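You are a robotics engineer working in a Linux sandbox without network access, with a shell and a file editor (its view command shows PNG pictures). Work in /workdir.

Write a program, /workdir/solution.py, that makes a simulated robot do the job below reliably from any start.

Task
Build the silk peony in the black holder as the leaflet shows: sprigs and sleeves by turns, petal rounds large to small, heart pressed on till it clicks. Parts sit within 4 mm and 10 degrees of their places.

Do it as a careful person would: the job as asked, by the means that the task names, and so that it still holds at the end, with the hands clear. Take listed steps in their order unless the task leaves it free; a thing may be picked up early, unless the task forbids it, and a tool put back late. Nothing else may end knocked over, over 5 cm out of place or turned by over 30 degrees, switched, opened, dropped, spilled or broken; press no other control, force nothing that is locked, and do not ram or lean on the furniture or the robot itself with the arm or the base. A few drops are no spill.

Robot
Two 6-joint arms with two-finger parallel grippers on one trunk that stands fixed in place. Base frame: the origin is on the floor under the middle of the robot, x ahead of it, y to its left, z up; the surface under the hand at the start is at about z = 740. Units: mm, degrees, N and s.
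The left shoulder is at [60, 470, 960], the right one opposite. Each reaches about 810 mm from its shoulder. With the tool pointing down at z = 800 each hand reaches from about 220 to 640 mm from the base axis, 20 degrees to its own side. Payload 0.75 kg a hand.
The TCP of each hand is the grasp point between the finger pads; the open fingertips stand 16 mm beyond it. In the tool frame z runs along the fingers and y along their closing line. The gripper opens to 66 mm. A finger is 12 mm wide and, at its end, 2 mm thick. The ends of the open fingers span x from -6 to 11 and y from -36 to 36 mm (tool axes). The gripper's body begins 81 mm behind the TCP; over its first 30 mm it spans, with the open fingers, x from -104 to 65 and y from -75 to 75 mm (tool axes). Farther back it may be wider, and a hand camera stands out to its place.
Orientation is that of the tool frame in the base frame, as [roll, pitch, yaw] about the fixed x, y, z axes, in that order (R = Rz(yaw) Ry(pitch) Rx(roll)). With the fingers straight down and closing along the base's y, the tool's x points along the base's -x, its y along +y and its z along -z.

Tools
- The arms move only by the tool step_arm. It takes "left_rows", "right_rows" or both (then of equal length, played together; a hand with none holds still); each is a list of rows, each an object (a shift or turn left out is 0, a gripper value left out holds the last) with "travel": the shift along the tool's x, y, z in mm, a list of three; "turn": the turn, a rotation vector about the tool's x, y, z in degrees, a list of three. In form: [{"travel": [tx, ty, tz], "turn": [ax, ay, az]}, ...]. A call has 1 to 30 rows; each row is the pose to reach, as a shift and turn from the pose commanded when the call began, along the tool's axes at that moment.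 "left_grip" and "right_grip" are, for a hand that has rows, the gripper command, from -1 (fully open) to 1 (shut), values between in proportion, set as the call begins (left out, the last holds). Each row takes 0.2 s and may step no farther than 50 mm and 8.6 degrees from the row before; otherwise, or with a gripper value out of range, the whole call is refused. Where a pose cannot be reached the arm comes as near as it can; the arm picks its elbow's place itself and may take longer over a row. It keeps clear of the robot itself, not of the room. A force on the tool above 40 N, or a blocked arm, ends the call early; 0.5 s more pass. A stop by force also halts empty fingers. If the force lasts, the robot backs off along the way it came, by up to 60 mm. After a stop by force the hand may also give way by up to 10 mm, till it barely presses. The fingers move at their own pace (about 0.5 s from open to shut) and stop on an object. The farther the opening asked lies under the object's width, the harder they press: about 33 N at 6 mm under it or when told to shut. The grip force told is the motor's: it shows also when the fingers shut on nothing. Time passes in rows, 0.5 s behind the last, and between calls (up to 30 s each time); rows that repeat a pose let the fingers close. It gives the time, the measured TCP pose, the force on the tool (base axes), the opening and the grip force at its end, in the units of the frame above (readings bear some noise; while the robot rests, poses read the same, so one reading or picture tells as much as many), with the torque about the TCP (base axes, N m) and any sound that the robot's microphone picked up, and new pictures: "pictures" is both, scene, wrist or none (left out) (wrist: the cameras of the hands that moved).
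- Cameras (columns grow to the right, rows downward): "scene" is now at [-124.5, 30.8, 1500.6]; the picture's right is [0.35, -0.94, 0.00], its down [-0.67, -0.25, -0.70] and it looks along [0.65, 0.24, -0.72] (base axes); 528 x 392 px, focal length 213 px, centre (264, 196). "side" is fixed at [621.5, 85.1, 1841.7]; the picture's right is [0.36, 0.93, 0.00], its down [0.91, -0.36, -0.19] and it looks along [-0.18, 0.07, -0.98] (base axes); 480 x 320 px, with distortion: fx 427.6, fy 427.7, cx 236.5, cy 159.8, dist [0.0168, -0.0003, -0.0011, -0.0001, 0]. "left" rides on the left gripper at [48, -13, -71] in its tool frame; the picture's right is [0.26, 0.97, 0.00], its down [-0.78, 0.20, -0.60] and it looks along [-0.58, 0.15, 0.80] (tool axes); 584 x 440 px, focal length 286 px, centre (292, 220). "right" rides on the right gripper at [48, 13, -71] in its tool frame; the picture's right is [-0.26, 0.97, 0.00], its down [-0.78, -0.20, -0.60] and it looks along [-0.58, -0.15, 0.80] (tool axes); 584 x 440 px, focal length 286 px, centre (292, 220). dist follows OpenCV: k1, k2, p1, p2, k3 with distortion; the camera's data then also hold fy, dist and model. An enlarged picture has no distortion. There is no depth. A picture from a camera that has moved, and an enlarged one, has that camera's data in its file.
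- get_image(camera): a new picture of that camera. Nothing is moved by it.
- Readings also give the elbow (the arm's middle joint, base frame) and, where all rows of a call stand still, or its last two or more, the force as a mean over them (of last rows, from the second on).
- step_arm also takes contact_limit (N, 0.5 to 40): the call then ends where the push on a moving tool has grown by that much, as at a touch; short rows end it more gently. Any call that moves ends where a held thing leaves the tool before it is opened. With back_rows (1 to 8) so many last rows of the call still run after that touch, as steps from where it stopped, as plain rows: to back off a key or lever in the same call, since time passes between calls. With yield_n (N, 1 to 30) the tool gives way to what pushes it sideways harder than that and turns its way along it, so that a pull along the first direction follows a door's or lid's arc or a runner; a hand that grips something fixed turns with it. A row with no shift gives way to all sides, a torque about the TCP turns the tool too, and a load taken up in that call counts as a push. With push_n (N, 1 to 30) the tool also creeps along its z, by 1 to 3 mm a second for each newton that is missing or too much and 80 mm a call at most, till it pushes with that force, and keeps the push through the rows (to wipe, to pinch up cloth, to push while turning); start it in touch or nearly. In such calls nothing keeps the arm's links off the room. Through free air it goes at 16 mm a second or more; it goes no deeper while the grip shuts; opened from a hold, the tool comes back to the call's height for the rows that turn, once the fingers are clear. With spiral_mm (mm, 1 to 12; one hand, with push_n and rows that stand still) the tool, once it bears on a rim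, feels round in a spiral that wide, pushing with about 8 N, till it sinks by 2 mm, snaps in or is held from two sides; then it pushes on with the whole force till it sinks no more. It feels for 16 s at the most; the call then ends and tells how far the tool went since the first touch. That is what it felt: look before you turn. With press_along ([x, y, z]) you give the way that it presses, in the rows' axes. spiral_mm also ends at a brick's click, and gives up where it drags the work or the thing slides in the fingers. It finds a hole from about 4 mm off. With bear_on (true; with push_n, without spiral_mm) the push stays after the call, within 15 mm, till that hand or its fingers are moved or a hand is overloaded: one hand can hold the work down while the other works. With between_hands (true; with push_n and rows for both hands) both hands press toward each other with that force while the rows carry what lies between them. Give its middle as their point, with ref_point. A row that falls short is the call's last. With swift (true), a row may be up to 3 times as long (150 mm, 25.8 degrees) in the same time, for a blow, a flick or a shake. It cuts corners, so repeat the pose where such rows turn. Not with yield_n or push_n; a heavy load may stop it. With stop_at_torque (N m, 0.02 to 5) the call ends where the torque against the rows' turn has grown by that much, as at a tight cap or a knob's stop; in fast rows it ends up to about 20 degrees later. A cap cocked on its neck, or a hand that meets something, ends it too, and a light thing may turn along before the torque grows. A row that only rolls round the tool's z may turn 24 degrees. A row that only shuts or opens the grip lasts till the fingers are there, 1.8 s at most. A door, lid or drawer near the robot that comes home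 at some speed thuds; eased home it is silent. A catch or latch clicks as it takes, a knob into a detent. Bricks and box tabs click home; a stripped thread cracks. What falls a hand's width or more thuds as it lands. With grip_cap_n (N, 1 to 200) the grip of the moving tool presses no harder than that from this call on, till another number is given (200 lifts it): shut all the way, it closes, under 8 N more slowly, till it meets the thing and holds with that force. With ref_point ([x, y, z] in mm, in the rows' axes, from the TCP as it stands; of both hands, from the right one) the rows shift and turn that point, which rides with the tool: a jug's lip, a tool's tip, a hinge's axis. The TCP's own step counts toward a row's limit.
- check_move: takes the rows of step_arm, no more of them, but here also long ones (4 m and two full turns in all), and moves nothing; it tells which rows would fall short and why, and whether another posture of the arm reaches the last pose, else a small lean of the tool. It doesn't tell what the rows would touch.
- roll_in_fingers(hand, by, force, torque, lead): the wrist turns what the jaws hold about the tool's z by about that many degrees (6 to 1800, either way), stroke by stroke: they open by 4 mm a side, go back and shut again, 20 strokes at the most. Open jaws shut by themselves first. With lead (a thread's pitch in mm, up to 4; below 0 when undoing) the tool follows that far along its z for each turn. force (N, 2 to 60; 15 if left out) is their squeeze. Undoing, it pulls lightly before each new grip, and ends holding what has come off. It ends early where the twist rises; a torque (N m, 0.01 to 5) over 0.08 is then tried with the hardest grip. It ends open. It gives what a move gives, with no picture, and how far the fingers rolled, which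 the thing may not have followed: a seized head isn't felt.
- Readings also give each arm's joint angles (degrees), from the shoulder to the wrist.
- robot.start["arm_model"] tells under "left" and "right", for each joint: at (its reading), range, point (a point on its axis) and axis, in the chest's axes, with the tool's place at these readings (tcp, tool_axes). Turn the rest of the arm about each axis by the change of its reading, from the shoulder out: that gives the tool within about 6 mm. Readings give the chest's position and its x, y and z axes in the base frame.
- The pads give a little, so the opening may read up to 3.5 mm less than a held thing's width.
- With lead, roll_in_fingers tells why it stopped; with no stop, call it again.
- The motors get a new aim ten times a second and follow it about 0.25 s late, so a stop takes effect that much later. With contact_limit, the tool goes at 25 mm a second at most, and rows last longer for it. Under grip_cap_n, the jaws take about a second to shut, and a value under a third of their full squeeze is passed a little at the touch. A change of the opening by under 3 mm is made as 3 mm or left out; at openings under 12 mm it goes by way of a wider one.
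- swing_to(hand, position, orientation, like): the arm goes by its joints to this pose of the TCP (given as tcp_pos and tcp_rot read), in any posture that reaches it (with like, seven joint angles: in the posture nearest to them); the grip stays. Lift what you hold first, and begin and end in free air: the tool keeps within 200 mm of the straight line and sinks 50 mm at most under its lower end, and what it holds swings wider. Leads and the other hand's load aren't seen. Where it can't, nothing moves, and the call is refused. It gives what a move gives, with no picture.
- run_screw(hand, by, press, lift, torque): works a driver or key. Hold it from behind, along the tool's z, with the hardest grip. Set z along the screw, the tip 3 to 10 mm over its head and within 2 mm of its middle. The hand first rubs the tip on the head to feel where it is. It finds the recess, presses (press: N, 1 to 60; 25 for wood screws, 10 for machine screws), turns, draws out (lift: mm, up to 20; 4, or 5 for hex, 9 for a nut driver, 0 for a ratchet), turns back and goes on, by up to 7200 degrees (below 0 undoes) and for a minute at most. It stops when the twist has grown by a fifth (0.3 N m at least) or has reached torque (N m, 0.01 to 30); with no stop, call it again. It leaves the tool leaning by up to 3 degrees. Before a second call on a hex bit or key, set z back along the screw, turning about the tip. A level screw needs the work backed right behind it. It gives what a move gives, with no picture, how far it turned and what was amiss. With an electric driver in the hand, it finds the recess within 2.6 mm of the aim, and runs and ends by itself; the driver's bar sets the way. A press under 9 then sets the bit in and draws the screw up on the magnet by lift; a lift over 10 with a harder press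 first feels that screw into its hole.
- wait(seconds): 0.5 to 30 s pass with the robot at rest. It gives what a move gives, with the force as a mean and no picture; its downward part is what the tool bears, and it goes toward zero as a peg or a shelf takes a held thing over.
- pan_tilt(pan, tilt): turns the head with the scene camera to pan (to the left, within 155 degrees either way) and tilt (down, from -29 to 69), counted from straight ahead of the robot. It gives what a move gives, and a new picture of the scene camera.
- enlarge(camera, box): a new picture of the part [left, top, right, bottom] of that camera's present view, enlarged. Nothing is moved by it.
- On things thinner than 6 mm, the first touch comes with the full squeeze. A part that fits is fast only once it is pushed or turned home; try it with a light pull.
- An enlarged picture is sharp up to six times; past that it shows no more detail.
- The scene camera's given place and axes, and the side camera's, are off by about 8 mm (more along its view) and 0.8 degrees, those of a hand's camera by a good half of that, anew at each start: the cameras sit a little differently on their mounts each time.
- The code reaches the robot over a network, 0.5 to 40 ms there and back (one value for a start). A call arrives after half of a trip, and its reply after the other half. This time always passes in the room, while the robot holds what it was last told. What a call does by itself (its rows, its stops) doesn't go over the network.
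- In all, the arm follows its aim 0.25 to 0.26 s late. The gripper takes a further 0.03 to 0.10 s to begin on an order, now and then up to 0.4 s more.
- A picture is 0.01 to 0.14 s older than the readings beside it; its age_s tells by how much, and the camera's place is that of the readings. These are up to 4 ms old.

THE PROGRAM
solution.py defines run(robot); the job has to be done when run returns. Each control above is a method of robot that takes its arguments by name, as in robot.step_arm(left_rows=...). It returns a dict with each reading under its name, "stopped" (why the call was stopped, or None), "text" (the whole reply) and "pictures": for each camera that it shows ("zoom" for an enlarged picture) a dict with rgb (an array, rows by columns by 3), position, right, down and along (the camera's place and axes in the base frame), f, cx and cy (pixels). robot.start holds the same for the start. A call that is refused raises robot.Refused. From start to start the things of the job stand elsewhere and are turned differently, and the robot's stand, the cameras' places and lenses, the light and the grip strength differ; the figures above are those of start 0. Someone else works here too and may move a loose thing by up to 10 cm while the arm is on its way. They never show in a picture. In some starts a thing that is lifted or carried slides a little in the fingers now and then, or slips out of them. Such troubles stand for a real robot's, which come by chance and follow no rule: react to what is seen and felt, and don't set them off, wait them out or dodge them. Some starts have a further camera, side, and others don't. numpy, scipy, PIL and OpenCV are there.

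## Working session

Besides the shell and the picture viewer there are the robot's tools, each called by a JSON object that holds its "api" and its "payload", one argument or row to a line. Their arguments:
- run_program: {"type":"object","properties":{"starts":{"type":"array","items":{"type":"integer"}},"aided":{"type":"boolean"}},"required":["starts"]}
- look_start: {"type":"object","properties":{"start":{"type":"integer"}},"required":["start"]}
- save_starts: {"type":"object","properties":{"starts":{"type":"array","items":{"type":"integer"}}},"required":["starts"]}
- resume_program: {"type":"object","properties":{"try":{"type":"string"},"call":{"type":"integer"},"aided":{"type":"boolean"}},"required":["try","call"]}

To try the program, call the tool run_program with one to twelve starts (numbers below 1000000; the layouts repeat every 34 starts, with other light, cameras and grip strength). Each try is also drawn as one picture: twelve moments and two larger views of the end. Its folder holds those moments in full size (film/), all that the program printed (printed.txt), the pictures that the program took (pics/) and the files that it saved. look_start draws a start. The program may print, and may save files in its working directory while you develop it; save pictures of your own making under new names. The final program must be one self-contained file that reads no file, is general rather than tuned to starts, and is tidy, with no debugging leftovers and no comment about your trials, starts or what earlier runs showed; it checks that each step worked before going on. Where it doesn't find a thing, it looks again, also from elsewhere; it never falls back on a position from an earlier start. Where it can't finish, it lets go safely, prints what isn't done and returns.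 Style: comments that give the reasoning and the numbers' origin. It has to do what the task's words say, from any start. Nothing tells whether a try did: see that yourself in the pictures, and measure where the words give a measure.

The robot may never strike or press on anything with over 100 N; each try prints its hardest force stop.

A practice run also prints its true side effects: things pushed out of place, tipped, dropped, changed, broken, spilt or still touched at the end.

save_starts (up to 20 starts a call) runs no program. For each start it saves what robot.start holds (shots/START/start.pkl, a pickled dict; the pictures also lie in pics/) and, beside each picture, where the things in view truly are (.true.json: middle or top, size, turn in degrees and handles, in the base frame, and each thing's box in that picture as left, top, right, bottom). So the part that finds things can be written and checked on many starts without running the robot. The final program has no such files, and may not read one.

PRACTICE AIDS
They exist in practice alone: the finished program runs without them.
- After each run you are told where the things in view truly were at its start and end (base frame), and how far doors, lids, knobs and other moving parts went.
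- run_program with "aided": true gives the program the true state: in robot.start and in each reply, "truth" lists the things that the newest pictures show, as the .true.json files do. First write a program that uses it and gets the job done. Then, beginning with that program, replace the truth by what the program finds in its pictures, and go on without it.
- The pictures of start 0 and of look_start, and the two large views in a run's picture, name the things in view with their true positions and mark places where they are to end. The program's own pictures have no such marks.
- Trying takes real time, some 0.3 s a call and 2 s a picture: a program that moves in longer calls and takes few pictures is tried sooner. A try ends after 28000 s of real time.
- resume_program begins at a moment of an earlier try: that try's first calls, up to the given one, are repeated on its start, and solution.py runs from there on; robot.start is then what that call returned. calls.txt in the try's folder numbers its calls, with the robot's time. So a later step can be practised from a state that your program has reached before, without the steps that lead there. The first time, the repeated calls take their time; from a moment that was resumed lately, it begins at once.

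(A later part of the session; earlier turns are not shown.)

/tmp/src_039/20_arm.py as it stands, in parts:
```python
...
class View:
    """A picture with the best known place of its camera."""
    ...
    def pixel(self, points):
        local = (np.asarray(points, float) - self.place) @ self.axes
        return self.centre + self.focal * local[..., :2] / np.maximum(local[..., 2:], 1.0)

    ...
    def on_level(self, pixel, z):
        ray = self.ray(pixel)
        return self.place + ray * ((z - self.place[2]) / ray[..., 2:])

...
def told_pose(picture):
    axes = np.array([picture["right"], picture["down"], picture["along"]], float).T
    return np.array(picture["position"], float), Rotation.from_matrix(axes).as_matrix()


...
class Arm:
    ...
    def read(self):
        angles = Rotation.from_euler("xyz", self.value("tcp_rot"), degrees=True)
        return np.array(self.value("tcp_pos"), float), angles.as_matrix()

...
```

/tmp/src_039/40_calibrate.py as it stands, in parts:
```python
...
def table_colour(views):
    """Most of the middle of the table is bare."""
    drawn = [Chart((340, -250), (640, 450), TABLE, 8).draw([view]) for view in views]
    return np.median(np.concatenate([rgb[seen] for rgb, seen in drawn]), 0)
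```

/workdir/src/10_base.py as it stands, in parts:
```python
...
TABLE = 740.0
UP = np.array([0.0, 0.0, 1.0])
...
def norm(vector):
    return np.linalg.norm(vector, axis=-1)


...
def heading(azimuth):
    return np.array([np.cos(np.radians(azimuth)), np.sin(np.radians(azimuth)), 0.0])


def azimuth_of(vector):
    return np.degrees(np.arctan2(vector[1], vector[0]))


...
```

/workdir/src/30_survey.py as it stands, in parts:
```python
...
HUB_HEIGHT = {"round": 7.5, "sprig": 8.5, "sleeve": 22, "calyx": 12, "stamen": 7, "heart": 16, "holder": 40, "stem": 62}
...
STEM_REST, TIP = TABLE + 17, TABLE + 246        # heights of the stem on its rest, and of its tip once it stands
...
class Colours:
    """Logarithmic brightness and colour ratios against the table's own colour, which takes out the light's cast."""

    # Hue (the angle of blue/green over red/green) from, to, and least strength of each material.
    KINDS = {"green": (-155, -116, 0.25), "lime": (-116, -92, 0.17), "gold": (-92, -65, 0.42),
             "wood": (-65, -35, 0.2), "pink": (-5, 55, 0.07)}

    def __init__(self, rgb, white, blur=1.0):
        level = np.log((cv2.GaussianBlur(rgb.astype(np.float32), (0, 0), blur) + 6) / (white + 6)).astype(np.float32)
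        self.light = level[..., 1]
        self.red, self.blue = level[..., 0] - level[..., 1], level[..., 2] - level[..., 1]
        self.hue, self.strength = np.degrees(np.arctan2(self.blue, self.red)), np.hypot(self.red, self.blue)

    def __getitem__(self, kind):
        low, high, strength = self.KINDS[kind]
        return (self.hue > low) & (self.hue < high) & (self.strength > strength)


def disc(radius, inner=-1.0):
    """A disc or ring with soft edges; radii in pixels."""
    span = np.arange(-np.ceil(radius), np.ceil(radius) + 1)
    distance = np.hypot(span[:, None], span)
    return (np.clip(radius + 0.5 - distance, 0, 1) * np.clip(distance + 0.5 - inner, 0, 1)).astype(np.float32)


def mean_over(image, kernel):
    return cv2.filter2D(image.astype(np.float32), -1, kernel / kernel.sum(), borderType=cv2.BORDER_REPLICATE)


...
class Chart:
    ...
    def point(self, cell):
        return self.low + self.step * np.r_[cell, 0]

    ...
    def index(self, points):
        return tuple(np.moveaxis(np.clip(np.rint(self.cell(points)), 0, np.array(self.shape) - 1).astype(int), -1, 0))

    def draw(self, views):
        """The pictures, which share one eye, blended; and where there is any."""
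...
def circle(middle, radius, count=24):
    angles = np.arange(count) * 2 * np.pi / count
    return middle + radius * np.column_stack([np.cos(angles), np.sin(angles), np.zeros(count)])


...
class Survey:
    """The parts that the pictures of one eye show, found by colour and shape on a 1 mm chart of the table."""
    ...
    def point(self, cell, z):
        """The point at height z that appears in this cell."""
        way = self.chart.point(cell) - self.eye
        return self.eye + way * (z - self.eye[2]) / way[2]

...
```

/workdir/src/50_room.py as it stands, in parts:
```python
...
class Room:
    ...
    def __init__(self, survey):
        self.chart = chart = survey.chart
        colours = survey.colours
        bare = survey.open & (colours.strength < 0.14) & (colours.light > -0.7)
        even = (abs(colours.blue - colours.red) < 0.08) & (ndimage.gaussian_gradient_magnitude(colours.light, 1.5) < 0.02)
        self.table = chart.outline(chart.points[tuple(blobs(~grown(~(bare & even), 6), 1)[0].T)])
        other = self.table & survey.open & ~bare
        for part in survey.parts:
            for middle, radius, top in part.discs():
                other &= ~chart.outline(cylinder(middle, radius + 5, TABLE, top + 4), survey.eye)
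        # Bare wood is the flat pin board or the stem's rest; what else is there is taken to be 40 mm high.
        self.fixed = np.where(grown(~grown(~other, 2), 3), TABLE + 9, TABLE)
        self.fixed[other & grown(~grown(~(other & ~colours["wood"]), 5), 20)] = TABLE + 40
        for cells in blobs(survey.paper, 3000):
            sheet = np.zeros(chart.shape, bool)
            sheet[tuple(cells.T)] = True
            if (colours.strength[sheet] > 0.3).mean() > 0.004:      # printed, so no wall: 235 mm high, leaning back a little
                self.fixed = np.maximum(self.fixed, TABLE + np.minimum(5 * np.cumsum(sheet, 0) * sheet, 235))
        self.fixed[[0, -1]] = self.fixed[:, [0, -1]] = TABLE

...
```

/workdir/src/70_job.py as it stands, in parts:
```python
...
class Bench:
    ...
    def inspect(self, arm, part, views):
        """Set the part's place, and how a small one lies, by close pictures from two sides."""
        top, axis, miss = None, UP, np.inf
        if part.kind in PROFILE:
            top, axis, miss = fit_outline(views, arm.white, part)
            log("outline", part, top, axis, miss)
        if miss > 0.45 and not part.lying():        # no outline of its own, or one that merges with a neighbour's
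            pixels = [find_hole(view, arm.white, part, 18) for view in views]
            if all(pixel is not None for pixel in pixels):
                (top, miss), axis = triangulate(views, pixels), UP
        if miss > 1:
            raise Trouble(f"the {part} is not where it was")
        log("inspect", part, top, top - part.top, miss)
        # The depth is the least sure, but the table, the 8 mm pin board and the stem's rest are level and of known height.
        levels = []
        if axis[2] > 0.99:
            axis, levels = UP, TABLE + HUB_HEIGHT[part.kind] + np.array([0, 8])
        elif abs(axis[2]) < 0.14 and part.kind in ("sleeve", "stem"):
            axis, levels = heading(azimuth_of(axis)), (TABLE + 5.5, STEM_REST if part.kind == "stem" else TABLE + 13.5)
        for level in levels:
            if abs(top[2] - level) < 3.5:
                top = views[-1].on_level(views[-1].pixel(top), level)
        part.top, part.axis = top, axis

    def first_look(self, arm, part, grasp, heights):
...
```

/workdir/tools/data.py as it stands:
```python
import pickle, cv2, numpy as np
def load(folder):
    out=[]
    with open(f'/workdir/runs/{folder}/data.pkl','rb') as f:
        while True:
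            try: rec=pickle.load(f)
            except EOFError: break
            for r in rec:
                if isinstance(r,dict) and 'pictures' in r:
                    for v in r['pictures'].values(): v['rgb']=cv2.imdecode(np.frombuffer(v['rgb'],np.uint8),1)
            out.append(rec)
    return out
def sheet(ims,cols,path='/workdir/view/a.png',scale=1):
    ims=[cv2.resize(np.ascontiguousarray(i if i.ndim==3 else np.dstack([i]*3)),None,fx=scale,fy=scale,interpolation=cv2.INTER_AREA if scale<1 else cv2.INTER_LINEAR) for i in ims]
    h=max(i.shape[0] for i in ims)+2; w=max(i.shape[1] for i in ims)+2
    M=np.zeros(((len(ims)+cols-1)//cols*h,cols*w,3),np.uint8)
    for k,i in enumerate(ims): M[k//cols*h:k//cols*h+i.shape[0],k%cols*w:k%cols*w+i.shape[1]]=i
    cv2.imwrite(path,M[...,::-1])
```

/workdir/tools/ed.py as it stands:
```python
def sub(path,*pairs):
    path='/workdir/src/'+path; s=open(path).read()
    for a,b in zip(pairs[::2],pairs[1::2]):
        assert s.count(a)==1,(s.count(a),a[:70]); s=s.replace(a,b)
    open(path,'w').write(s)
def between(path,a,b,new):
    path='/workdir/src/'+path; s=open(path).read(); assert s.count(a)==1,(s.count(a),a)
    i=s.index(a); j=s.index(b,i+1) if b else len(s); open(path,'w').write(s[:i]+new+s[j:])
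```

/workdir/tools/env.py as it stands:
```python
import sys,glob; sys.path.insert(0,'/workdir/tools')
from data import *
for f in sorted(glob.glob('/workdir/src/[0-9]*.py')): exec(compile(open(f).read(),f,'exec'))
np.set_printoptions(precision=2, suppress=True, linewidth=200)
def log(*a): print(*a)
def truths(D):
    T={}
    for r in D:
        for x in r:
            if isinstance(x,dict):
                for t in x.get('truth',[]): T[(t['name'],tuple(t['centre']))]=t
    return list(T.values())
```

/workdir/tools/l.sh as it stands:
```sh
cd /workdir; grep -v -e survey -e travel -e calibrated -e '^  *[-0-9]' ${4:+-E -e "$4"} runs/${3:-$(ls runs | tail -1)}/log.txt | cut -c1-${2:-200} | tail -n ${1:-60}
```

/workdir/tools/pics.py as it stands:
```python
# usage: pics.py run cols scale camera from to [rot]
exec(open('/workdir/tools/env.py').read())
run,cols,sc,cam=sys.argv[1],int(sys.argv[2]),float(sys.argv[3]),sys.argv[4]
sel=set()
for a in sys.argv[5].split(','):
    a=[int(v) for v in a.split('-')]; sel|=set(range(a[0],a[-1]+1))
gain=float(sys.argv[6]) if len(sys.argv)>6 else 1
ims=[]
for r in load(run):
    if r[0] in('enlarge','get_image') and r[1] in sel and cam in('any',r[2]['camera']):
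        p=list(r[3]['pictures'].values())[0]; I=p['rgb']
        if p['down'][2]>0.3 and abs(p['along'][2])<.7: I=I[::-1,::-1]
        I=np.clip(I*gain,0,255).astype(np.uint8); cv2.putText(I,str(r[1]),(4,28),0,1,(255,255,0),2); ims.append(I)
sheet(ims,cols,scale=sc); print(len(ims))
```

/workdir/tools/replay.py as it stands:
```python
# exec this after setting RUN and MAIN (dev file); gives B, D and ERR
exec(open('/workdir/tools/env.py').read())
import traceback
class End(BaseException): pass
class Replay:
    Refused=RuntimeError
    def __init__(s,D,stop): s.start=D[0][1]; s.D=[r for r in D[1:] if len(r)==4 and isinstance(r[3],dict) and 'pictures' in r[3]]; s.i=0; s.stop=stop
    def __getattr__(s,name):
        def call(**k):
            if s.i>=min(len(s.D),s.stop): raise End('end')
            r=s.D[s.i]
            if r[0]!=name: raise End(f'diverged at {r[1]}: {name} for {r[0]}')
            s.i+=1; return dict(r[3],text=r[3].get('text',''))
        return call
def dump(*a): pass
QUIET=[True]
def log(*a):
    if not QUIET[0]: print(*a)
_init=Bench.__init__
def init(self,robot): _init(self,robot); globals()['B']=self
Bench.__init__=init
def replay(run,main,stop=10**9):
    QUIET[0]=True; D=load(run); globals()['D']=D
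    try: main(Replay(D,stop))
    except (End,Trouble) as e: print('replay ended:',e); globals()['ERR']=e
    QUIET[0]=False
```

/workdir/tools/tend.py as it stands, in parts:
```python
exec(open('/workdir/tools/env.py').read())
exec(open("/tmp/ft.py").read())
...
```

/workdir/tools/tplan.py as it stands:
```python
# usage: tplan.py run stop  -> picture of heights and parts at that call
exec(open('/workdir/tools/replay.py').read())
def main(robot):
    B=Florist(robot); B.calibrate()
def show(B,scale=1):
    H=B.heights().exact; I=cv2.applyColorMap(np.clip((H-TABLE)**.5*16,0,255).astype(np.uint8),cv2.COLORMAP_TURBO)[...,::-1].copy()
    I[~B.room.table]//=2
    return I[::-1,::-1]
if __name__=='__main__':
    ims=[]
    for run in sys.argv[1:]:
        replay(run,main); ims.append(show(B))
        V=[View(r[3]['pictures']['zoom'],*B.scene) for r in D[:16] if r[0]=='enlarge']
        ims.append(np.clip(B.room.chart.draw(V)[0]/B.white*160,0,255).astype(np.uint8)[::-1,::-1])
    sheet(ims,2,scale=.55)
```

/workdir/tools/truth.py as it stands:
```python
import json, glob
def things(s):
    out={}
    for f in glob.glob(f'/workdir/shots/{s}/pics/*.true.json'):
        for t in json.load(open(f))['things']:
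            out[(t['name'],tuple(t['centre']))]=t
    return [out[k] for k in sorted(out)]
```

```bash
cd /workdir && python3 tools/pics.py 040_start4 4 0.5 any 70-92; cp view/a.png view/b.png; cat > /tmp/t.py <<'EOF'
__name__='x'; exec(open('/workdir/tools/tplan.py').read())
replay('040_start13',main)
print([(str(p),p.top.round().tolist()) for p in B.parts])
V=[View(r[3]['pictures']['zoom'],*B.scene) for r in D[:16] if r[0]=='enlarge']
sheet([show(B),np.clip(B.room.chart.draw(V)[0]/B.white*160,0,255).astype(np.uint8)[::-1,::-1]],2,scale=.5)
from PIL import Image
a,b=Image.open('/workdir/view/a.png'),Image.open('/workdir/view/b.png'); c=Image.new('RGB',(max(a.width,b.width),a.height+b.height)); c.paste(a,(0,0)); c.paste(b,(0,a.height)); c.save('/workdir/view/a.png')
EOF
python3 /tmp/t.py; grep travel runs/040_start13/log.txt | tail -3
```

```text
4
replay ended: the left arm has no free way
[('56 mm petal round', [382.0, -95.0, 748.0]), ('84 mm petal round', [576.0, 202.0, 748.0]), ('70 mm petal round', [553.0, -79.0, 748.0]), ('112 mm petal round', [428.0, 211.0, 748.0]), ('98 mm petal round', [391.0, 395.0, 748.0]), ('42 mm petal round', [466.0, -96.0, 748.0]), ('holder', [518.0, 39.0, 780.0]), ('sprig', [389.0, -309.0, 749.0]), ('sprig', [456.0, -273.0, 749.0]), ('sprig', [613.0, -224.0, 749.0]), ('stem', [301.0, 187.0, 757.0]), ('stamen', [418.0, 37.0, 747.0]), ('heart', [402.0, -193.0, 756.0]), ('calyx', [299.0, -27.0, 752.0]), ('sleeve', [284.0, -366.0, 762.0]), ('sleeve', [368.0, -159.0, 762.0]), ('sleeve', [404.0, -30.0, 762.0])]
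33 41s travel left [  6.25  -5.23 138.08  21.77  34.93  47.62] None
    self.travel(arm, joints)
  File "solution.py", line 963, in travel
```

View /workdir/view/a.png

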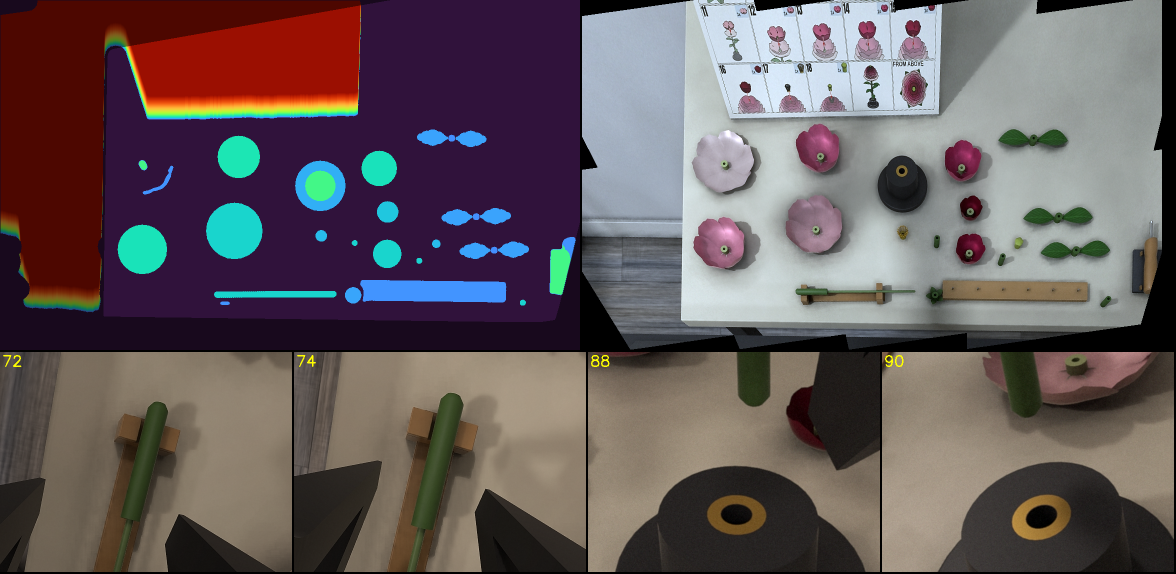

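```bash
cd /workdir && cat > /tmp/t.py <<'EOF'
exec(open('/workdir/tools/env.py').read())
from truth import things
for run in ['040_start13','040_start2','040_start4','039_start5','039_start7','039_start11']:
    D=load(run); V=[View(r[3]['pictures']['zoom'],*told_pose(r[3]['pictures']['zoom'])) for r in D[:14] if r[0]=='enlarge']
    S=Survey(V,table_colour(V)); C=S.colours
    t=[t for t in things(int(run.split('start')[1])%34) if t['size'][0]==122][0]; c=np.array(t['centre'])
    m=mean_over(C['lime']|C['green'],disc(6.5))*(norm(S.chart.points-c)<30); cell=np.unravel_index(m.argmax(),m.shape); p=S.chart.point(cell)
    i=S.chart.index(circle(p,15)); j=S.chart.index(circle(p,40))
    print(run,m.max().round(2),'ring hue',np.percentile(C.hue[i],(10,50,90)),'str',np.percentile(C.strength[i],(10,50,90)),'outer',np.percentile(C.hue[j],(10,50,90)),np.percentile(C.strength[j],(10,50,90)),'light',np.median(C.light[j]).round(2),S.open[cell])
EOF
python3 /tmp/t.py
```

```text
040_start13 0.96 ring hue [54.   57.63 60.57] str [0.06 0.07 0.07] outer [55.45 59.26 63.9 ] [0.06 0.07 0.07] light 0.06 True
040_start2 0.89 ring hue [53.91 55.96 57.52] str [0.07 0.08 0.08] outer [53.43 54.11 57.26] [0.08 0.08 0.08] light -0.02 True
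040_start4 0.98 ring hue [44.22 46.42 48.39] str [0.07 0.08 0.09] outer [44.2  47.66 49.66] [0.08 0.09 0.09] light -0.04 True
039_start5 0.98 ring hue [47.6  50.37 52.29] str [0.06 0.09 0.1 ] outer [47.51 49.57 51.02] [0.09 0.09 0.1 ] light -0.03 True
039_start7 0.97 ring hue [47.88 52.29 55.28] str [0.06 0.08 0.09] outer [47.04 52.31 56.87] [0.08 0.08 0.09] light -0.01 True
039_start11 0.93 ring hue [47.27 50.44 53.72] str [0.07 0.08 0.09] outer [46.5  48.9  52.61] [0.07 0.08 0.09] light -0.04 True
```

```bash
cd /workdir && python3 - <<'EOF'
exec(open('/workdir/tools/ed.py').read())
sub('30_survey.py','"pink": (-5, 55, 0.07)','"pink": (-5, 72, 0.045)')
sub('50_room.py','''            sheet[tuple(cells.T)] = True
''','''            sheet[tuple(cells.T)] = True
            sheet &= self.table[np.maximum(sheet.argmax(0) - 15, 0), np.arange(chart.shape[1])]      # it stands on the table
''','''if (colours.strength[sheet] > 0.3).mean() > 0.004:   ''','''if (colours.strength[sheet] > 0.3).sum() > 0.004 * sheet.sum():''')
between('70_job.py','''        levels = []
''','''        part.top, part.axis = top, axis
''','''        level = None
        if axis[2] > 0.99:
            axis, level = UP, TABLE + HUB_HEIGHT[part.kind] + 8 * (top[2] > TABLE + HUB_HEIGHT[part.kind] + 4)
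        elif abs(axis[2]) < 0.25 and part.kind == "stem":
            axis, level = heading(azimuth_of(axis)), STEM_REST if top[2] > STEM_REST - 6 else TABLE + 5.5
        elif abs(axis[2]) < 0.14 and part.kind == "sleeve":
            axis, level = heading(azimuth_of(axis)), TABLE + 5.5 + 8 * (top[2] > TABLE + 9.5)
        if level and abs(top[2] - level) < (10 if part.kind == "stem" else 3.5):
            top = views[-1].on_level(views[-1].pixel(top), level)
''')
EOF
sh tools/b2.sh dev/f3.py
```

```text
(no output)
```

{"api": "run_program", "payload": {
  "starts": [13,3,6,8,10,12,14,15,16,17,18,19]
}}

```text
start 13: the program ran to its end; ended at 173 s after 111 calls; force stops 0; side effects: none; picture: runs/041_start13/film.png
truly, at the start (base frame, mm): stem holder middle [521.0, 54.0, 760.0], turned -72.0 degrees; flower stem middle [301.0, 142.0, 757.0], turned -179.0 degrees; leaf sprig middle [395.0, -296.0, 746.0], turned -87.0 degrees; stem sleeve middle [407.0, -17.0, 751.0], turned 144.0 degrees; leaf sprig middle [462.0, -260.0, 746.0], turned -88.0 degrees; stem sleeve middle [372.0, -146.0, 751.0], turned -105.0 degrees; leaf sprig middle [618.0, -207.0, 746.0], turned -90.0 degrees; stem sleeve middle [292.0, -355.0, 751.0], turned -43.0 degrees; calyx middle [300.0, -15.0, 746.0], turned 94.0 degrees; petal round middle [560.0, 412.0, 747.0], turned 165.0 degrees; petal round middle [431.0, 226.0, 751.0], turned -74.0 degrees; petal round middle [389.0, 410.0, 754.0], turned 98.0 degrees; petal round middle [578.0, 219.0, 754.0], turned 68.0 degrees; petal round middle [558.0, -64.0, 753.0], turned -2.0 degrees; petal round middle [387.0, -82.0, 752.0], turned 39.0 degrees; petal round middle [470.0, -83.0, 750.0], turned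 65.0 degrees
truly, at the end (base frame, mm): stem holder middle [521.0, 54.0, 760.0], turned -72.0 degrees; flower stem middle [521.0, 53.0, 868.0], turned -82.0 degrees; leaf sprig middle [395.0, -296.0, 746.0], turned -87.0 degrees; stem sleeve middle [407.0, -17.0, 751.0], turned 144.0 degrees; leaf sprig middle [462.0, -260.0, 746.0], turned -88.0 degrees; stem sleeve middle [372.0, -146.0, 751.0], turned -105.0 degrees; leaf sprig middle [618.0, -207.0, 746.0], turned -90.0 degrees; calyx middle [300.0, -15.0, 746.0], turned 94.0 degrees; petal round middle [560.0, 412.0, 747.0], turned 165.0 degrees; petal round middle [431.0, 226.0, 751.0], turned -74.0 degrees; petal round middle [389.0, 410.0, 754.0], turned 98.0 degrees; petal round middle [578.0, 219.0, 754.0], turned 68.0 degrees; petal round middle [558.0, -64.0, 753.0], turned -2.0 degrees; petal round middle [387.0, -82.0, 752.0], turned 39.0 degrees; petal round middle [470.0, -83.0, 750.0], turned 65.0 degrees; stamen ring middle [424.0, 51.0, 748.0], turned -149.0 degrees

start 3: the program ran to its end; ended at 180 s after 120 calls; force stops 0; side effects: none; picture: runs/041_start3/film.png
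truly, at the start (base frame, mm): stem holder middle [418.0, 118.0, 760.0], turned -52.0 degrees; flower stem middle [296.0, 196.0, 757.0], turned 179.0 degrees; leaf sprig middle [389.0, -217.0, 746.0], turned -98.0 degrees; stem sleeve middle [306.0, 37.0, 751.0], turned -178.0 degrees; leaf sprig middle [461.0, -199.0, 746.0], turned -91.0 degrees; stem sleeve middle [344.0, -110.0, 745.0], turned 97.0 degrees; leaf sprig middle [608.0, -135.0, 746.0], turned -76.0 degrees; stem sleeve middle [272.0, -200.0, 751.0], turned 63.0 degrees; calyx middle [527.0, -138.0, 746.0], turned 25.0 degrees; petal round middle [640.0, 450.0, 747.0], turned -13.0 degrees; petal round middle [414.0, 275.0, 751.0], turned -69.0 degrees; petal round middle [483.0, 428.0, 754.0], turned -6.0 degrees; petal round middle [569.0, 282.0, 754.0], turned -22.0 degrees; petal round middle [563.0, 161.0, 753.0], turned 121.0 degrees; petal round middle [387.0, -30.0, 752.0], turned 49.0 degrees; petal round middle [546.0, -1.0, 750.0], turned 46.0 degrees
truly, at the end (base frame, mm): stem holder middle [418.0, 118.0, 760.0], turned -52.0 degrees; flower stem middle [418.0, 118.0, 868.0], turned -85.0 degrees; leaf sprig middle [389.0, -217.0, 746.0], turned -98.0 degrees; stem sleeve middle [306.0, 37.0, 751.0], turned -178.0 degrees; leaf sprig middle [461.0, -199.0, 746.0], turned -91.0 degrees; stem sleeve middle [344.0, -110.0, 745.0], turned 97.0 degrees; leaf sprig middle [608.0, -135.0, 746.0], turned -76.0 degrees; stem sleeve middle [272.0, -200.0, 751.0], turned 63.0 degrees; calyx middle [527.0, -138.0, 746.0], turned 25.0 degrees; petal round middle [640.0, 450.0, 747.0], turned -13.0 degrees; petal round middle [414.0, 275.0, 751.0], turned -69.0 degrees; petal round middle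 [483.0, 428.0, 754.0], turned -6.0 degrees; petal round middle [569.0, 282.0, 754.0], turned -22.0 degrees; petal round middle [563.0, 161.0, 753.0], turned 121.0 degrees; petal round middle [387.0, -30.0, 752.0], turned 49.0 degrees; petal round middle [546.0, -1.0, 750.0], turned 46.0 degrees

start 6: the program ran to its end; ended at 174 s after 112 calls; force stops 0; side effects: none; picture: runs/041_start6/film.png
truly, at the start (base frame, mm): stem holder middle [405.0, 145.0, 760.0], turned -88.0 degrees; flower stem middle [299.0, 229.0, 757.0], turned 175.0 degrees; leaf sprig middle [400.0, -208.0, 746.0], turned -91.0 degrees; stem sleeve middle [301.0, -14.0, 759.0], turned 137.0 degrees; leaf sprig middle [455.0, -210.0, 746.0], turned -92.0 degrees; stem sleeve middle [360.0, -101.0, 751.0], turned 137.0 degrees; leaf sprig middle [535.0, -206.0, 746.0], turned 93.0 degrees; stem sleeve middle [307.0, -314.0, 751.0], turned -56.0 degrees; calyx middle [626.0, -263.0, 746.0], turned -115.0 degrees; petal round middle [637.0, 433.0, 747.0], turned -119.0 degrees; petal round middle [426.0, 299.0, 751.0], turned -82.0 degrees; petal round middle [415.0, 444.0, 754.0], turned 31.0 degrees; petal round middle [562.0, 243.0, 754.0], turned 108.0 degrees; petal round middle [569.0, 10.0, 753.0], turned -64.0 degrees; petal round middle [385.0, -30.0, 752.0], turned 44.0 degrees; petal round middle [469.0, -31.0, 750.0], turned 49.0 degrees
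truly, at the end (base frame, mm): stem holder middle [405.0, 145.0, 760.0], turned -88.0 degrees; flower stem middle [405.0, 145.0, 868.0], turned -81.0 degrees; leaf sprig middle [400.0, -208.0, 746.0], turned -91.0 degrees; stem sleeve middle [301.0, -14.0, 759.0], turned 137.0 degrees; leaf sprig middle [455.0, -210.0, 746.0], turned -92.0 degrees; stem sleeve middle [360.0, -101.0, 751.0], turned 137.0 degrees; leaf sprig middle [535.0, -206.0, 746.0], turned 93.0 degrees; stem sleeve middle [307.0, -314.0, 751.0], turned -56.0 degrees; calyx middle [626.0, -263.0, 746.0], turned -115.0 degrees; petal round middle [637.0, 433.0, 747.0], turned -119.0 degrees; petal round middle [426.0, 299.0, 751.0], turned -82.0 degrees; petal round middle [415.0, 444.0, 754.0], turned 31.0 degrees; petal round middle [562.0, 243.0, 754.0], turned 108.0 degrees; petal round middle [569.0, 10.0, 753.0], turned -64.0 degrees; petal round middle [385.0, -30.0, 752.0], turned 44.0 degrees; petal round middle [469.0, -31.0, 750.0], turned 49.0 degrees

start 8: the program ran to its end; ended at 174 s after 114 calls; force stops 0; side effects: none; picture: runs/041_start8/film.png
truly, at the start (base frame, mm): stem holder middle [444.0, 97.0, 760.0], turned -90.0 degrees; flower stem middle [307.0, 166.0, 757.0], turned -177.0 degrees; leaf sprig middle [400.0, -229.0, 746.0], turned -88.0 degrees; stem sleeve middle [354.0, 83.0, 751.0], turned -136.0 degrees; leaf sprig middle [466.0, -252.0, 746.0], turned -83.0 degrees; stem sleeve middle [276.0, -135.0, 751.0], turned -177.0 degrees; leaf sprig middle [533.0, -262.0, 746.0], turned -90.0 degrees; stem sleeve middle [440.0, -377.0, 751.0], turned -49.0 degrees; calyx middle [310.0, -289.0, 754.0], turned -32.0 degrees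; petal round middle [641.0, 351.0, 747.0], turned 55.0 degrees; petal round middle [426.0, 258.0, 751.0], turned -79.0 degrees; petal round middle [445.0, 405.0, 754.0], turned -29.0 degrees; petal round middle [572.0, 169.0, 754.0], turned 126.0 degrees; petal round middle [580.0, -1.0, 753.0], turned 85.0 degrees; petal round middle [388.0, -61.0, 752.0], turned 27.0 degrees; petal round middle [479.0, -14.0, 750.0], turned 89.0 degrees
truly, at the end (base frame, mm): stem holder middle [444.0, 97.0, 760.0], turned -90.0 degrees; flower stem middle [444.0, 97.0, 868.0], turned -83.0 degrees; leaf sprig middle [400.0, -229.0, 746.0], turned -88.0 degrees; stem sleeve middle [354.0, 83.0, 751.0], turned -136.0 degrees; leaf sprig middle [466.0, -252.0, 746.0], turned -83.0 degrees; leaf sprig middle [533.0, -262.0, 746.0], turned -90.0 degrees; stem sleeve middle [440.0, -377.0, 751.0], turned -49.0 degrees; calyx middle [310.0, -289.0, 754.0], turned -32.0 degrees; petal round middle [641.0, 351.0, 747.0], turned 55.0 degrees; petal round middle [426.0, 258.0, 751.0], turned -79.0 degrees; petal round middle [445.0, 405.0, 754.0], turned -29.0 degrees; petal round middle [572.0, 169.0, 754.0], turned 126.0 degrees; petal round middle [580.0, -1.0, 753.0], turned 85.0 degrees; petal round middle [388.0, -61.0, 752.0], turned 27.0 degrees; petal round middle [479.0, -14.0, 750.0], turned 89.0 degrees; stamen ring middle [513.0, -64.0, 748.0], turned 2.0 degrees

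start 10: the program ran to its end; ended at 170 s after 114 calls; force stops 0; side effects: none; picture: runs/041_start10/film.png
truly, at the start (base frame, mm): stem holder middle [562.0, 134.0, 760.0], turned -97.0 degrees; flower stem middle [355.0, 233.0, 757.0], turned 180.0 degrees; leaf sprig middle [442.0, -186.0, 746.0], turned -92.0 degrees; stem sleeve middle [331.0, -62.0, 751.0], turned -15.0 degrees; leaf sprig middle [511.0, -217.0, 746.0], turned -96.0 degrees; stem sleeve middle [467.0, -83.0, 751.0], turned -16.0 degrees; leaf sprig middle [600.0, -146.0, 746.0], turned -84.0 degrees; stem sleeve middle [356.0, -337.0, 751.0], turned -40.0 degrees; calyx middle [528.0, -104.0, 746.0], turned -48.0 degrees; petal round middle [652.0, 416.0, 747.0], turned -108.0 degrees; petal round middle [463.0, 295.0, 751.0], turned -65.0 degrees; petal round middle [477.0, 451.0, 754.0], turned 8.0 degrees; petal round middle [607.0, 263.0, 754.0], turned 133.0 degrees; petal round middle [619.0, -9.0, 753.0], turned -32.0 degrees; petal round middle [413.0, 78.0, 752.0], turned -14.0 degrees; petal round middle [421.0, 4.0, 750.0], turned 83.0 degrees
truly, at the end (base frame, mm): stem holder middle [562.0, 134.0, 760.0], turned -97.0 degrees; flower stem middle [561.0, 134.0, 868.0], turned -72.0 degrees; leaf sprig middle [442.0, -186.0, 746.0], turned -92.0 degrees; stem sleeve middle [331.0, -62.0, 751.0], turned -15.0 degrees; leaf sprig middle [511.0, -217.0, 746.0], turned -96.0 degrees; stem sleeve middle [467.0, -83.0, 751.0], turned -16.0 degrees; leaf sprig middle [600.0, -146.0, 746.0], turned -84.0 degrees; stem sleeve middle [356.0, -337.0, 751.0], turned -40.0 degrees; calyx middle [528.0, -104.0, 746.0], turned -48.0 degrees; petal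 round middle [652.0, 416.0, 747.0], turned -108.0 degrees; petal round middle [463.0, 295.0, 751.0], turned -65.0 degrees; petal round middle [477.0, 451.0, 754.0], turned 8.0 degrees; petal round middle [607.0, 263.0, 754.0], turned 133.0 degrees; petal round middle [619.0, -9.0, 753.0], turned -32.0 degrees; petal round middle [413.0, 78.0, 752.0], turned -14.0 degrees; petal round middle [421.0, 4.0, 750.0], turned 83.0 degrees

start 12: the program ran to its end; ended at 173 s after 109 calls; force stops 0; side effects: none; picture: runs/041_start12/film.png
truly, at the start (base frame, mm): stem holder middle [432.0, 153.0, 760.0], turned -110.0 degrees; flower stem middle [297.0, 242.0, 757.0], turned -176.0 degrees; leaf sprig middle [393.0, -145.0, 746.0], turned -90.0 degrees; stem sleeve middle [281.0, 32.0, 745.0], turned -90.0 degrees; leaf sprig middle [459.0, -144.0, 746.0], turned -103.0 degrees; leaf sprig middle [536.0, -131.0, 746.0], turned -81.0 degrees; stem sleeve middle [406.0, -37.0, 751.0], turned 62.0 degrees; calyx middle [427.0, -274.0, 746.0], turned -155.0 degrees; petal round middle [651.0, 478.0, 747.0], turned -158.0 degrees; petal round middle [394.0, 351.0, 751.0], turned 0.0 degrees; petal round middle [406.0, 497.0, 754.0], turned 79.0 degrees; petal round middle [566.0, 300.0, 754.0], turned -70.0 degrees; petal round middle [588.0, 6.0, 753.0], turned -102.0 degrees; petal round middle [394.0, 21.0, 752.0], turned 170.0 degrees; petal round middle [486.0, 28.0, 750.0], turned 159.0 degrees; stamen ring middle [377.0, -158.0, 748.0], turned -71.0 degrees
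truly, at the end (base frame, mm): stem holder middle [432.0, 153.0, 760.0], turned -110.0 degrees; flower stem middle [432.0, 153.0, 868.0], turned -20.0 degrees; leaf sprig middle [393.0, -145.0, 746.0], turned -90.0 degrees; stem sleeve middle [281.0, 32.0, 745.0], turned -90.0 degrees; leaf sprig middle [459.0, -144.0, 746.0], turned -103.0 degrees; leaf sprig middle [536.0, -131.0, 746.0], turned -81.0 degrees; calyx middle [427.0, -274.0, 746.0], turned -155.0 degrees; petal round middle [651.0, 478.0, 747.0], turned -158.0 degrees; petal round middle [394.0, 351.0, 751.0], turned 0.0 degrees; petal round middle [406.0, 497.0, 754.0], turned 79.0 degrees; petal round middle [566.0, 300.0, 754.0], turned -70.0 degrees; petal round middle [588.0, 6.0, 753.0], turned -102.0 degrees; petal round middle [394.0, 21.0, 752.0], turned 170.0 degrees; petal round middle [486.0, 28.0, 750.0], turned 159.0 degrees; stamen ring middle [377.0, -158.0, 748.0], turned -71.0 degrees; flower heart middle [310.0, -132.0, 756.0], turned -90.0 degrees

start 14: the program ran to its end; ended at 165 s after 110 calls; force stops 0; side effects: none; picture: runs/041_start14/film.png
truly, at the start (base frame, mm): stem holder middle [489.0, 13.0, 760.0], turned -49.0 degrees; flower stem middle [349.0, 113.0, 757.0], turned -176.0 degrees; leaf sprig middle [454.0, -346.0, 746.0], turned -95.0 degrees; stem sleeve middle [341.0, -40.0, 751.0], turned -125.0 degrees; leaf sprig middle [509.0, -295.0, 746.0], turned -90.0 degrees; stem sleeve middle [407.0, -264.0, 751.0], turned 154.0 degrees; leaf sprig middle [599.0, -394.0, 746.0], turned 71.0 degrees; stem sleeve middle [350.0, -433.0, 751.0], turned 79.0 degrees; calyx middle [404.0, -349.0, 746.0], turned 168.0 degrees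; petal round middle [727.0, 352.0, 747.0], turned -80.0 degrees; petal round middle [468.0, 183.0, 751.0], turned 173.0 degrees; petal round middle [473.0, 340.0, 754.0], turned -155.0 degrees; petal round middle [625.0, 211.0, 754.0], turned -10.0 degrees; petal round middle [608.0, -249.0, 753.0], turned -6.0 degrees; petal round middle [446.0, -130.0, 752.0], turned 156.0 degrees; petal round middle [584.0, -143.0, 750.0], turned -112.0 degrees
truly, at the end (base frame, mm): stem holder middle [489.0, 13.0, 760.0], turned -49.0 degrees; flower stem middle [489.0, 12.0, 868.0], turned -88.0 degrees; leaf sprig middle [454.0, -346.0, 746.0], turned -95.0 degrees; stem sleeve middle [341.0, -40.0, 751.0], turned -125.0 degrees; leaf sprig middle [509.0, -295.0, 746.0], turned -90.0 degrees; stem sleeve middle [407.0, -264.0, 751.0], turned 154.0 degrees; leaf sprig middle [599.0, -394.0, 746.0], turned 71.0 degrees; stem sleeve middle [350.0, -433.0, 751.0], turned 79.0 degrees; calyx middle [404.0, -349.0, 746.0], turned 168.0 degrees; petal round middle [727.0, 352.0, 747.0], turned -80.0 degrees; petal round middle [468.0, 183.0, 751.0], turned 173.0 degrees; petal round middle [473.0, 340.0, 754.0], turned -155.0 degrees; petal round middle [625.0, 211.0, 754.0], turned -10.0 degrees; petal round middle [608.0, -249.0, 753.0], turned -6.0 degrees; petal round middle [446.0, -130.0, 752.0], turned 156.0 degrees; petal round middle [584.0, -143.0, 750.0], turned -112.0 degrees

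start 15: the program ran to its end; ended at 184 s after 122 calls; force stops 0; side effects: none; picture: runs/041_start15/film.png
truly, at the start (base frame, mm): stem holder middle [537.0, 127.0, 760.0], turned 173.0 degrees; flower stem middle [297.0, 205.0, 757.0], turned -173.0 degrees; leaf sprig middle [388.0, -172.0, 746.0], turned -87.0 degrees; stem sleeve middle [297.0, -75.0, 759.0], turned 157.0 degrees; leaf sprig middle [460.0, -217.0, 746.0], turned -86.0 degrees; stem sleeve middle [309.0, -176.0, 759.0], turned -40.0 degrees; leaf sprig middle [577.0, -174.0, 746.0], turned 113.0 degrees; stem sleeve middle [342.0, -307.0, 751.0], turned 169.0 degrees; calyx middle [471.0, -101.0, 746.0], turned 29.0 degrees; petal round middle [610.0, 448.0, 747.0], turned -33.0 degrees; petal round middle [443.0, 299.0, 751.0], turned -85.0 degrees; petal round middle [417.0, 467.0, 754.0], turned -107.0 degrees; petal round middle [580.0, 288.0, 754.0], turned 91.0 degrees; petal round middle [569.0, -15.0, 753.0], turned 67.0 degrees; petal round middle [388.0, -26.0, 752.0], turned 58.0 degrees; petal round middle [379.0, 56.0, 750.0], turned -37.0 degrees
truly, at the end (base frame, mm): stem holder middle [537.0, 127.0, 760.0], turned 173.0 degrees; flower stem middle [537.0, 127.0, 868.0], turned -75.0 degrees; leaf sprig middle [388.0, -172.0, 746.0], turned -87.0 degrees; stem sleeve middle [297.0, -75.0, 759.0], turned 157.0 degrees; leaf sprig middle [460.0, -217.0, 746.0], turned -86.0 degrees; stem sleeve middle [309.0, -176.0, 759.0], turned -40.0 degrees; leaf sprig middle [577.0, -174.0, 746.0], turned 113.0 degrees; stem sleeve middle [342.0, -307.0, 751.0], turned 169.0 degrees; calyx middle [471.0, -101.0, 746.0], turned 29.0 degrees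; petal round middle [610.0, 448.0, 747.0], turned -33.0 degrees; petal round middle [443.0, 299.0, 751.0], turned -85.0 degrees; petal round middle [417.0, 467.0, 754.0], turned -107.0 degrees; petal round middle [580.0, 288.0, 754.0], turned 91.0 degrees; petal round middle [569.0, -15.0, 753.0], turned 67.0 degrees; petal round middle [388.0, -26.0, 752.0], turned 58.0 degrees; petal round middle [379.0, 56.0, 750.0], turned -37.0 degrees

start 16: the program ran to its end; ended at 172 s after 113 calls; force stops 0; side effects: none; picture: runs/041_start16/film.png
truly, at the start (base frame, mm): stem holder middle [451.0, 61.0, 760.0], turned -61.0 degrees; flower stem middle [306.0, 150.0, 757.0], turned 174.0 degrees; leaf sprig middle [392.0, -250.0, 746.0], turned 80.0 degrees; stem sleeve middle [297.0, 2.0, 751.0], turned 8.0 degrees; leaf sprig middle [467.0, -282.0, 746.0], turned -86.0 degrees; leaf sprig middle [545.0, -311.0, 746.0], turned -68.0 degrees; calyx middle [624.0, -171.0, 746.0], turned -131.0 degrees; petal round middle [584.0, 436.0, 747.0], turned -36.0 degrees; petal round middle [418.0, 214.0, 751.0], turned 164.0 degrees; petal round middle [388.0, 387.0, 754.0], turned 41.0 degrees; petal round middle [565.0, 243.0, 754.0], turned -161.0 degrees; petal round middle [601.0, -39.0, 753.0], turned 5.0 degrees; petal round middle [394.0, -76.0, 752.0], turned 15.0 degrees; petal round middle [481.0, -125.0, 750.0], turned 30.0 degrees; stamen ring middle [592.0, 110.0, 748.0], turned 164.0 degrees; flower heart middle [324.0, -297.0, 756.0], turned -25.0 degrees
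truly, at the end (base frame, mm): stem holder middle [451.0, 61.0, 760.0], turned -61.0 degrees; flower stem middle [451.0, 62.0, 868.0], turned -85.0 degrees; leaf sprig middle [392.0, -250.0, 746.0], turned 80.0 degrees; leaf sprig middle [467.0, -282.0, 746.0], turned -86.0 degrees; leaf sprig middle [545.0, -311.0, 746.0], turned -68.0 degrees; calyx middle [624.0, -171.0, 746.0], turned -131.0 degrees; petal round middle [584.0, 436.0, 747.0], turned -36.0 degrees; petal round middle [418.0, 214.0, 751.0], turned 164.0 degrees; petal round middle [388.0, 387.0, 754.0], turned 41.0 degrees; petal round middle [565.0, 243.0, 754.0], turned -161.0 degrees; petal round middle [601.0, -39.0, 753.0], turned 5.0 degrees; petal round middle [394.0, -76.0, 752.0], turned 15.0 degrees; petal round middle [481.0, -125.0, 750.0], turned 30.0 degrees; stamen ring middle [592.0, 110.0, 748.0], turned 164.0 degrees; iron handle middle [379.0, -546.0, 757.0], turned -90.0 degrees; iron handle middle [379.0, -494.0, 757.0], turned -90.0 degrees

start 17: the program ran to its end; ended at 173 s after 110 calls; force stops 0; side effects: none; picture: runs/041_start17/film.png
truly, at the start (base frame, mm): stem holder middle [520.0, 48.0, 760.0], turned 74.0 degrees; flower stem middle [301.0, 132.0, 757.0], turned 177.0 degrees; leaf sprig middle [405.0, -225.0, 746.0], turned -98.0 degrees; stem sleeve middle [355.0, -143.0, 751.0], turned -109.0 degrees; leaf sprig middle [468.0, -222.0, 746.0], turned -86.0 degrees; stem sleeve middle [263.0, -101.0, 751.0], turned -121.0 degrees; leaf sprig middle [543.0, -205.0, 746.0], turned -95.0 degrees; stem sleeve middle [359.0, -333.0, 751.0], turned 151.0 degrees; calyx middle [443.0, -343.0, 746.0], turned 141.0 degrees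; petal round middle [709.0, 346.0, 747.0], turned -178.0 degrees; petal round middle [424.0, 233.0, 751.0], turned -82.0 degrees; petal round middle [353.0, 390.0, 754.0], turned -135.0 degrees; petal round middle [595.0, 215.0, 754.0], turned -5.0 degrees; petal round middle [571.0, -83.0, 753.0], turned 2.0 degrees; petal round middle [389.0, -26.0, 752.0], turned 15.0 degrees; petal round middle [465.0, -98.0, 750.0], turned 96.0 degrees
truly, at the end (base frame, mm): stem holder middle [520.0, 48.0, 760.0], turned 74.0 degrees; flower stem middle [520.0, 48.0, 868.0], turned -83.0 degrees; leaf sprig middle [405.0, -225.0, 746.0], turned -98.0 degrees; stem sleeve middle [355.0, -143.0, 751.0], turned -109.0 degrees; leaf sprig middle [468.0, -222.0, 746.0], turned -86.0 degrees; stem sleeve middle [263.0, -101.0, 751.0], turned -121.0 degrees; leaf sprig middle [543.0, -205.0, 746.0], turned -95.0 degrees; stem sleeve middle [359.0, -333.0, 751.0], turned 151.0 degrees; calyx middle [443.0, -343.0, 746.0], turned 141.0 degrees; petal round middle [709.0, 346.0, 747.0], turned -178.0 degrees; petal round middle [424.0, 233.0, 751.0], turned -82.0 degrees; petal round middle [353.0, 390.0, 754.0], turned -135.0 degrees; petal round middle [595.0, 215.0, 754.0], turned -5.0 degrees; petal round middle [571.0, -83.0, 753.0], turned 2.0 degrees; petal round middle [389.0, -26.0, 752.0], turned 15.0 degrees; petal round middle [465.0, -98.0, 750.0], turned 96.0 degrees

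start 18: the program ran to its end; ended at 199 s after 128 calls; force stops 0; side effects: none; picture: runs/041_start18/film.png
truly, at the start (base frame, mm): stem holder middle [408.0, 72.0, 760.0], turned 80.0 degrees; flower stem middle [308.0, 203.0, 757.0], turned 180.0 degrees; leaf sprig middle [390.0, -256.0, 746.0], turned -102.0 degrees; stem sleeve middle [320.0, 2.0, 751.0], turned -168.0 degrees; leaf sprig middle [459.0, -245.0, 746.0], turned -90.0 degrees; stem sleeve middle [355.0, -153.0, 751.0], turned 152.0 degrees; leaf sprig middle [538.0, -237.0, 746.0], turned -94.0 degrees; stem sleeve middle [409.0, -377.0, 751.0], turned 100.0 degrees; calyx middle [527.0, -354.0, 746.0], turned 55.0 degrees; petal round middle [629.0, 405.0, 747.0], turned -20.0 degrees; petal round middle [421.0, 239.0, 751.0], turned -69.0 degrees; petal round middle [387.0, 409.0, 754.0], turned -6.0 degrees; petal round middle [601.0, 181.0, 754.0], turned 62.0 degrees; petal round middle [534.0, 33.0, 753.0], turned 145.0 degrees; petal round middle [402.0, -93.0, 752.0], turned 31.0 degrees; petal round middle [489.0, -77.0, 750.0], turned -109.0 degrees
truly, at the end (base frame, mm): stem holder middle [408.0, 72.0, 760.0], turned 80.0 degrees; flower stem middle [407.0, 72.0, 868.0], turned -89.0 degrees; leaf sprig middle [390.0, -256.0, 746.0], turned -102.0 degrees; stem sleeve middle [320.0, 2.0, 751.0], turned -168.0 degrees; leaf sprig middle [459.0, -245.0, 746.0], turned -90.0 degrees; stem sleeve middle [355.0, -153.0, 751.0], turned 152.0 degrees; leaf sprig middle [538.0, -237.0, 746.0], turned -94.0 degrees; stem sleeve middle [409.0, -377.0, 751.0], turned 100.0 degrees; calyx middle [527.0, -354.0, 746.0], turned 55.0 degrees; petal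 round middle [629.0, 405.0, 747.0], turned -20.0 degrees; petal round middle [421.0, 239.0, 751.0], turned -69.0 degrees; petal round middle [387.0, 409.0, 754.0], turned -6.0 degrees; petal round middle [601.0, 181.0, 754.0], turned 62.0 degrees; petal round middle [534.0, 33.0, 753.0], turned 145.0 degrees; petal round middle [402.0, -93.0, 752.0], turned 31.0 degrees; petal round middle [489.0, -77.0, 750.0], turned -109.0 degrees

start 19: the program ran to its end; ended at 167 s after 110 calls; force stops 0; side effects: none; picture: runs/041_start19/film.png
truly, at the start (base frame, mm): stem holder middle [411.0, 140.0, 760.0], turned 101.0 degrees; flower stem middle [308.0, 264.0, 757.0], turned 179.0 degrees; leaf sprig middle [409.0, -158.0, 746.0], turned -90.0 degrees; stem sleeve middle [271.0, 146.0, 751.0], turned -22.0 degrees; leaf sprig middle [464.0, -156.0, 746.0], turned -96.0 degrees; stem sleeve middle [314.0, -50.0, 759.0], turned -90.0 degrees; leaf sprig middle [527.0, -124.0, 746.0], turned -85.0 degrees; stem sleeve middle [356.0, -204.0, 751.0], turned 167.0 degrees; calyx middle [592.0, 95.0, 746.0], turned -76.0 degrees; petal round middle [650.0, 431.0, 747.0], turned -99.0 degrees; petal round middle [443.0, 335.0, 751.0], turned -39.0 degrees; petal round middle [351.0, 506.0, 754.0], turned -8.0 degrees; petal round middle [582.0, 282.0, 754.0], turned 3.0 degrees; petal round middle [589.0, 8.0, 753.0], turned -3.0 degrees; petal round middle [393.0, 0.0, 752.0], turned 127.0 degrees; petal round middle [494.0, 37.0, 750.0], turned 67.0 degrees
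truly, at the end (base frame, mm): stem holder middle [411.0, 140.0, 760.0], turned 101.0 degrees; flower stem middle [411.0, 140.0, 868.0], turned -96.0 degrees; leaf sprig middle [409.0, -158.0, 746.0], turned -90.0 degrees; stem sleeve middle [271.0, 146.0, 751.0], turned -22.0 degrees; leaf sprig middle [464.0, -156.0, 746.0], turned -96.0 degrees; stem sleeve middle [314.0, -50.0, 759.0], turned -90.0 degrees; leaf sprig middle [527.0, -124.0, 746.0], turned -85.0 degrees; stem sleeve middle [356.0, -204.0, 751.0], turned 167.0 degrees; calyx middle [592.0, 95.0, 746.0], turned -76.0 degrees; petal round middle [650.0, 431.0, 747.0], turned -99.0 degrees; petal round middle [443.0, 335.0, 751.0], turned -39.0 degrees; petal round middle [351.0, 506.0, 754.0], turned -8.0 degrees; petal round middle [582.0, 282.0, 754.0], turned 3.0 degrees; petal round middle [589.0, 8.0, 753.0], turned -3.0 degrees; petal round middle [393.0, 0.0, 752.0], turned 127.0 degrees; petal round middle [494.0, 37.0, 750.0], turned 67.0 degrees
```

```bash
cd /workdir; for s in 13 3 6 8 10 12 14 15 16 17 18 19; do echo == $s; sh tools/l.sh 8 150 041_start$s 'enter|watch|outline|down|gripped|above|led|DONE|File|inspect'; done
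```

```text
== 13
92 147s sight stem mouth [-0.25  0.2   0.22] 0.06 end [-1.49  0.49 -0.24] 0.06
111 173s confirm ('stem', 0) 11.0
== 3
90 147s sight stem mouth [ 0.02 -0.03  0.04] 0.03 end [-0.6   0.61 -0.01] 0.09
120 180s confirm ('stem', 0) 11.5
== 6
91 147s sight stem mouth [0.95 1.89 0.07] 1.49 end [-0.21  2.41  1.03] 0.03
112 174s confirm ('stem', 0) 11.5
== 8
90 144s sight stem mouth [-0.17 -0.25  0.23] 0.09 end [-0.56  0.4   1.54] 0.19
114 174s confirm ('stem', 0) 12.0
== 10
91 141s sight stem mouth [ 0.04 -0.21  0.15] 0.16 end [-0.37  0.86  2.25] 0.02
114 170s confirm ('stem', 0) 11.0
== 12
91 148s sight stem mouth [-0.94 -1.83  1.82] 0.22 end [-1.1  -0.93  1.6 ] 0.02
109 173s confirm ('stem', 0) 12.0
== 14
91 141s sight stem mouth [-0.18 -0.18  0.27] 0.13 end [ 0.06 -0.44  0.46] 0.04
110 165s confirm ('stem', 0) 12.0
== 15
91 149s sight stem mouth [-0.19  0.45 -0.89] 0.21 end [-0.87 -0.36 -0.47] 0.02
122 184s confirm ('stem', 0) 10.5
== 16
90 144s sight stem mouth [-0.35 -0.22  0.17] 0.03 end [-0.3   0.   -0.39] 0.12
113 172s confirm ('stem', 0) 12.0
== 17
91 146s sight stem mouth [-0.66 -0.06  0.36] 0.11 end [-1.01  1.18 -0.69] 0.03
110 173s confirm ('stem', 0) 11.0
== 18
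91 145s TROUBLE the place for the stem is not in sight
111 174s sight stem mouth [ 0.02  0.93 -0.29] 0.15 end [-0.32 -0.33 -0.49] 0.16
128 199s confirm ('stem', 0) 12.0
== 19
91 142s sight stem mouth [ 0.36  0.03 -0.04] 0.09 end [ 0.35 -0.11  0.65] 0.04
110 167s confirm ('stem', 0) 12.0
```

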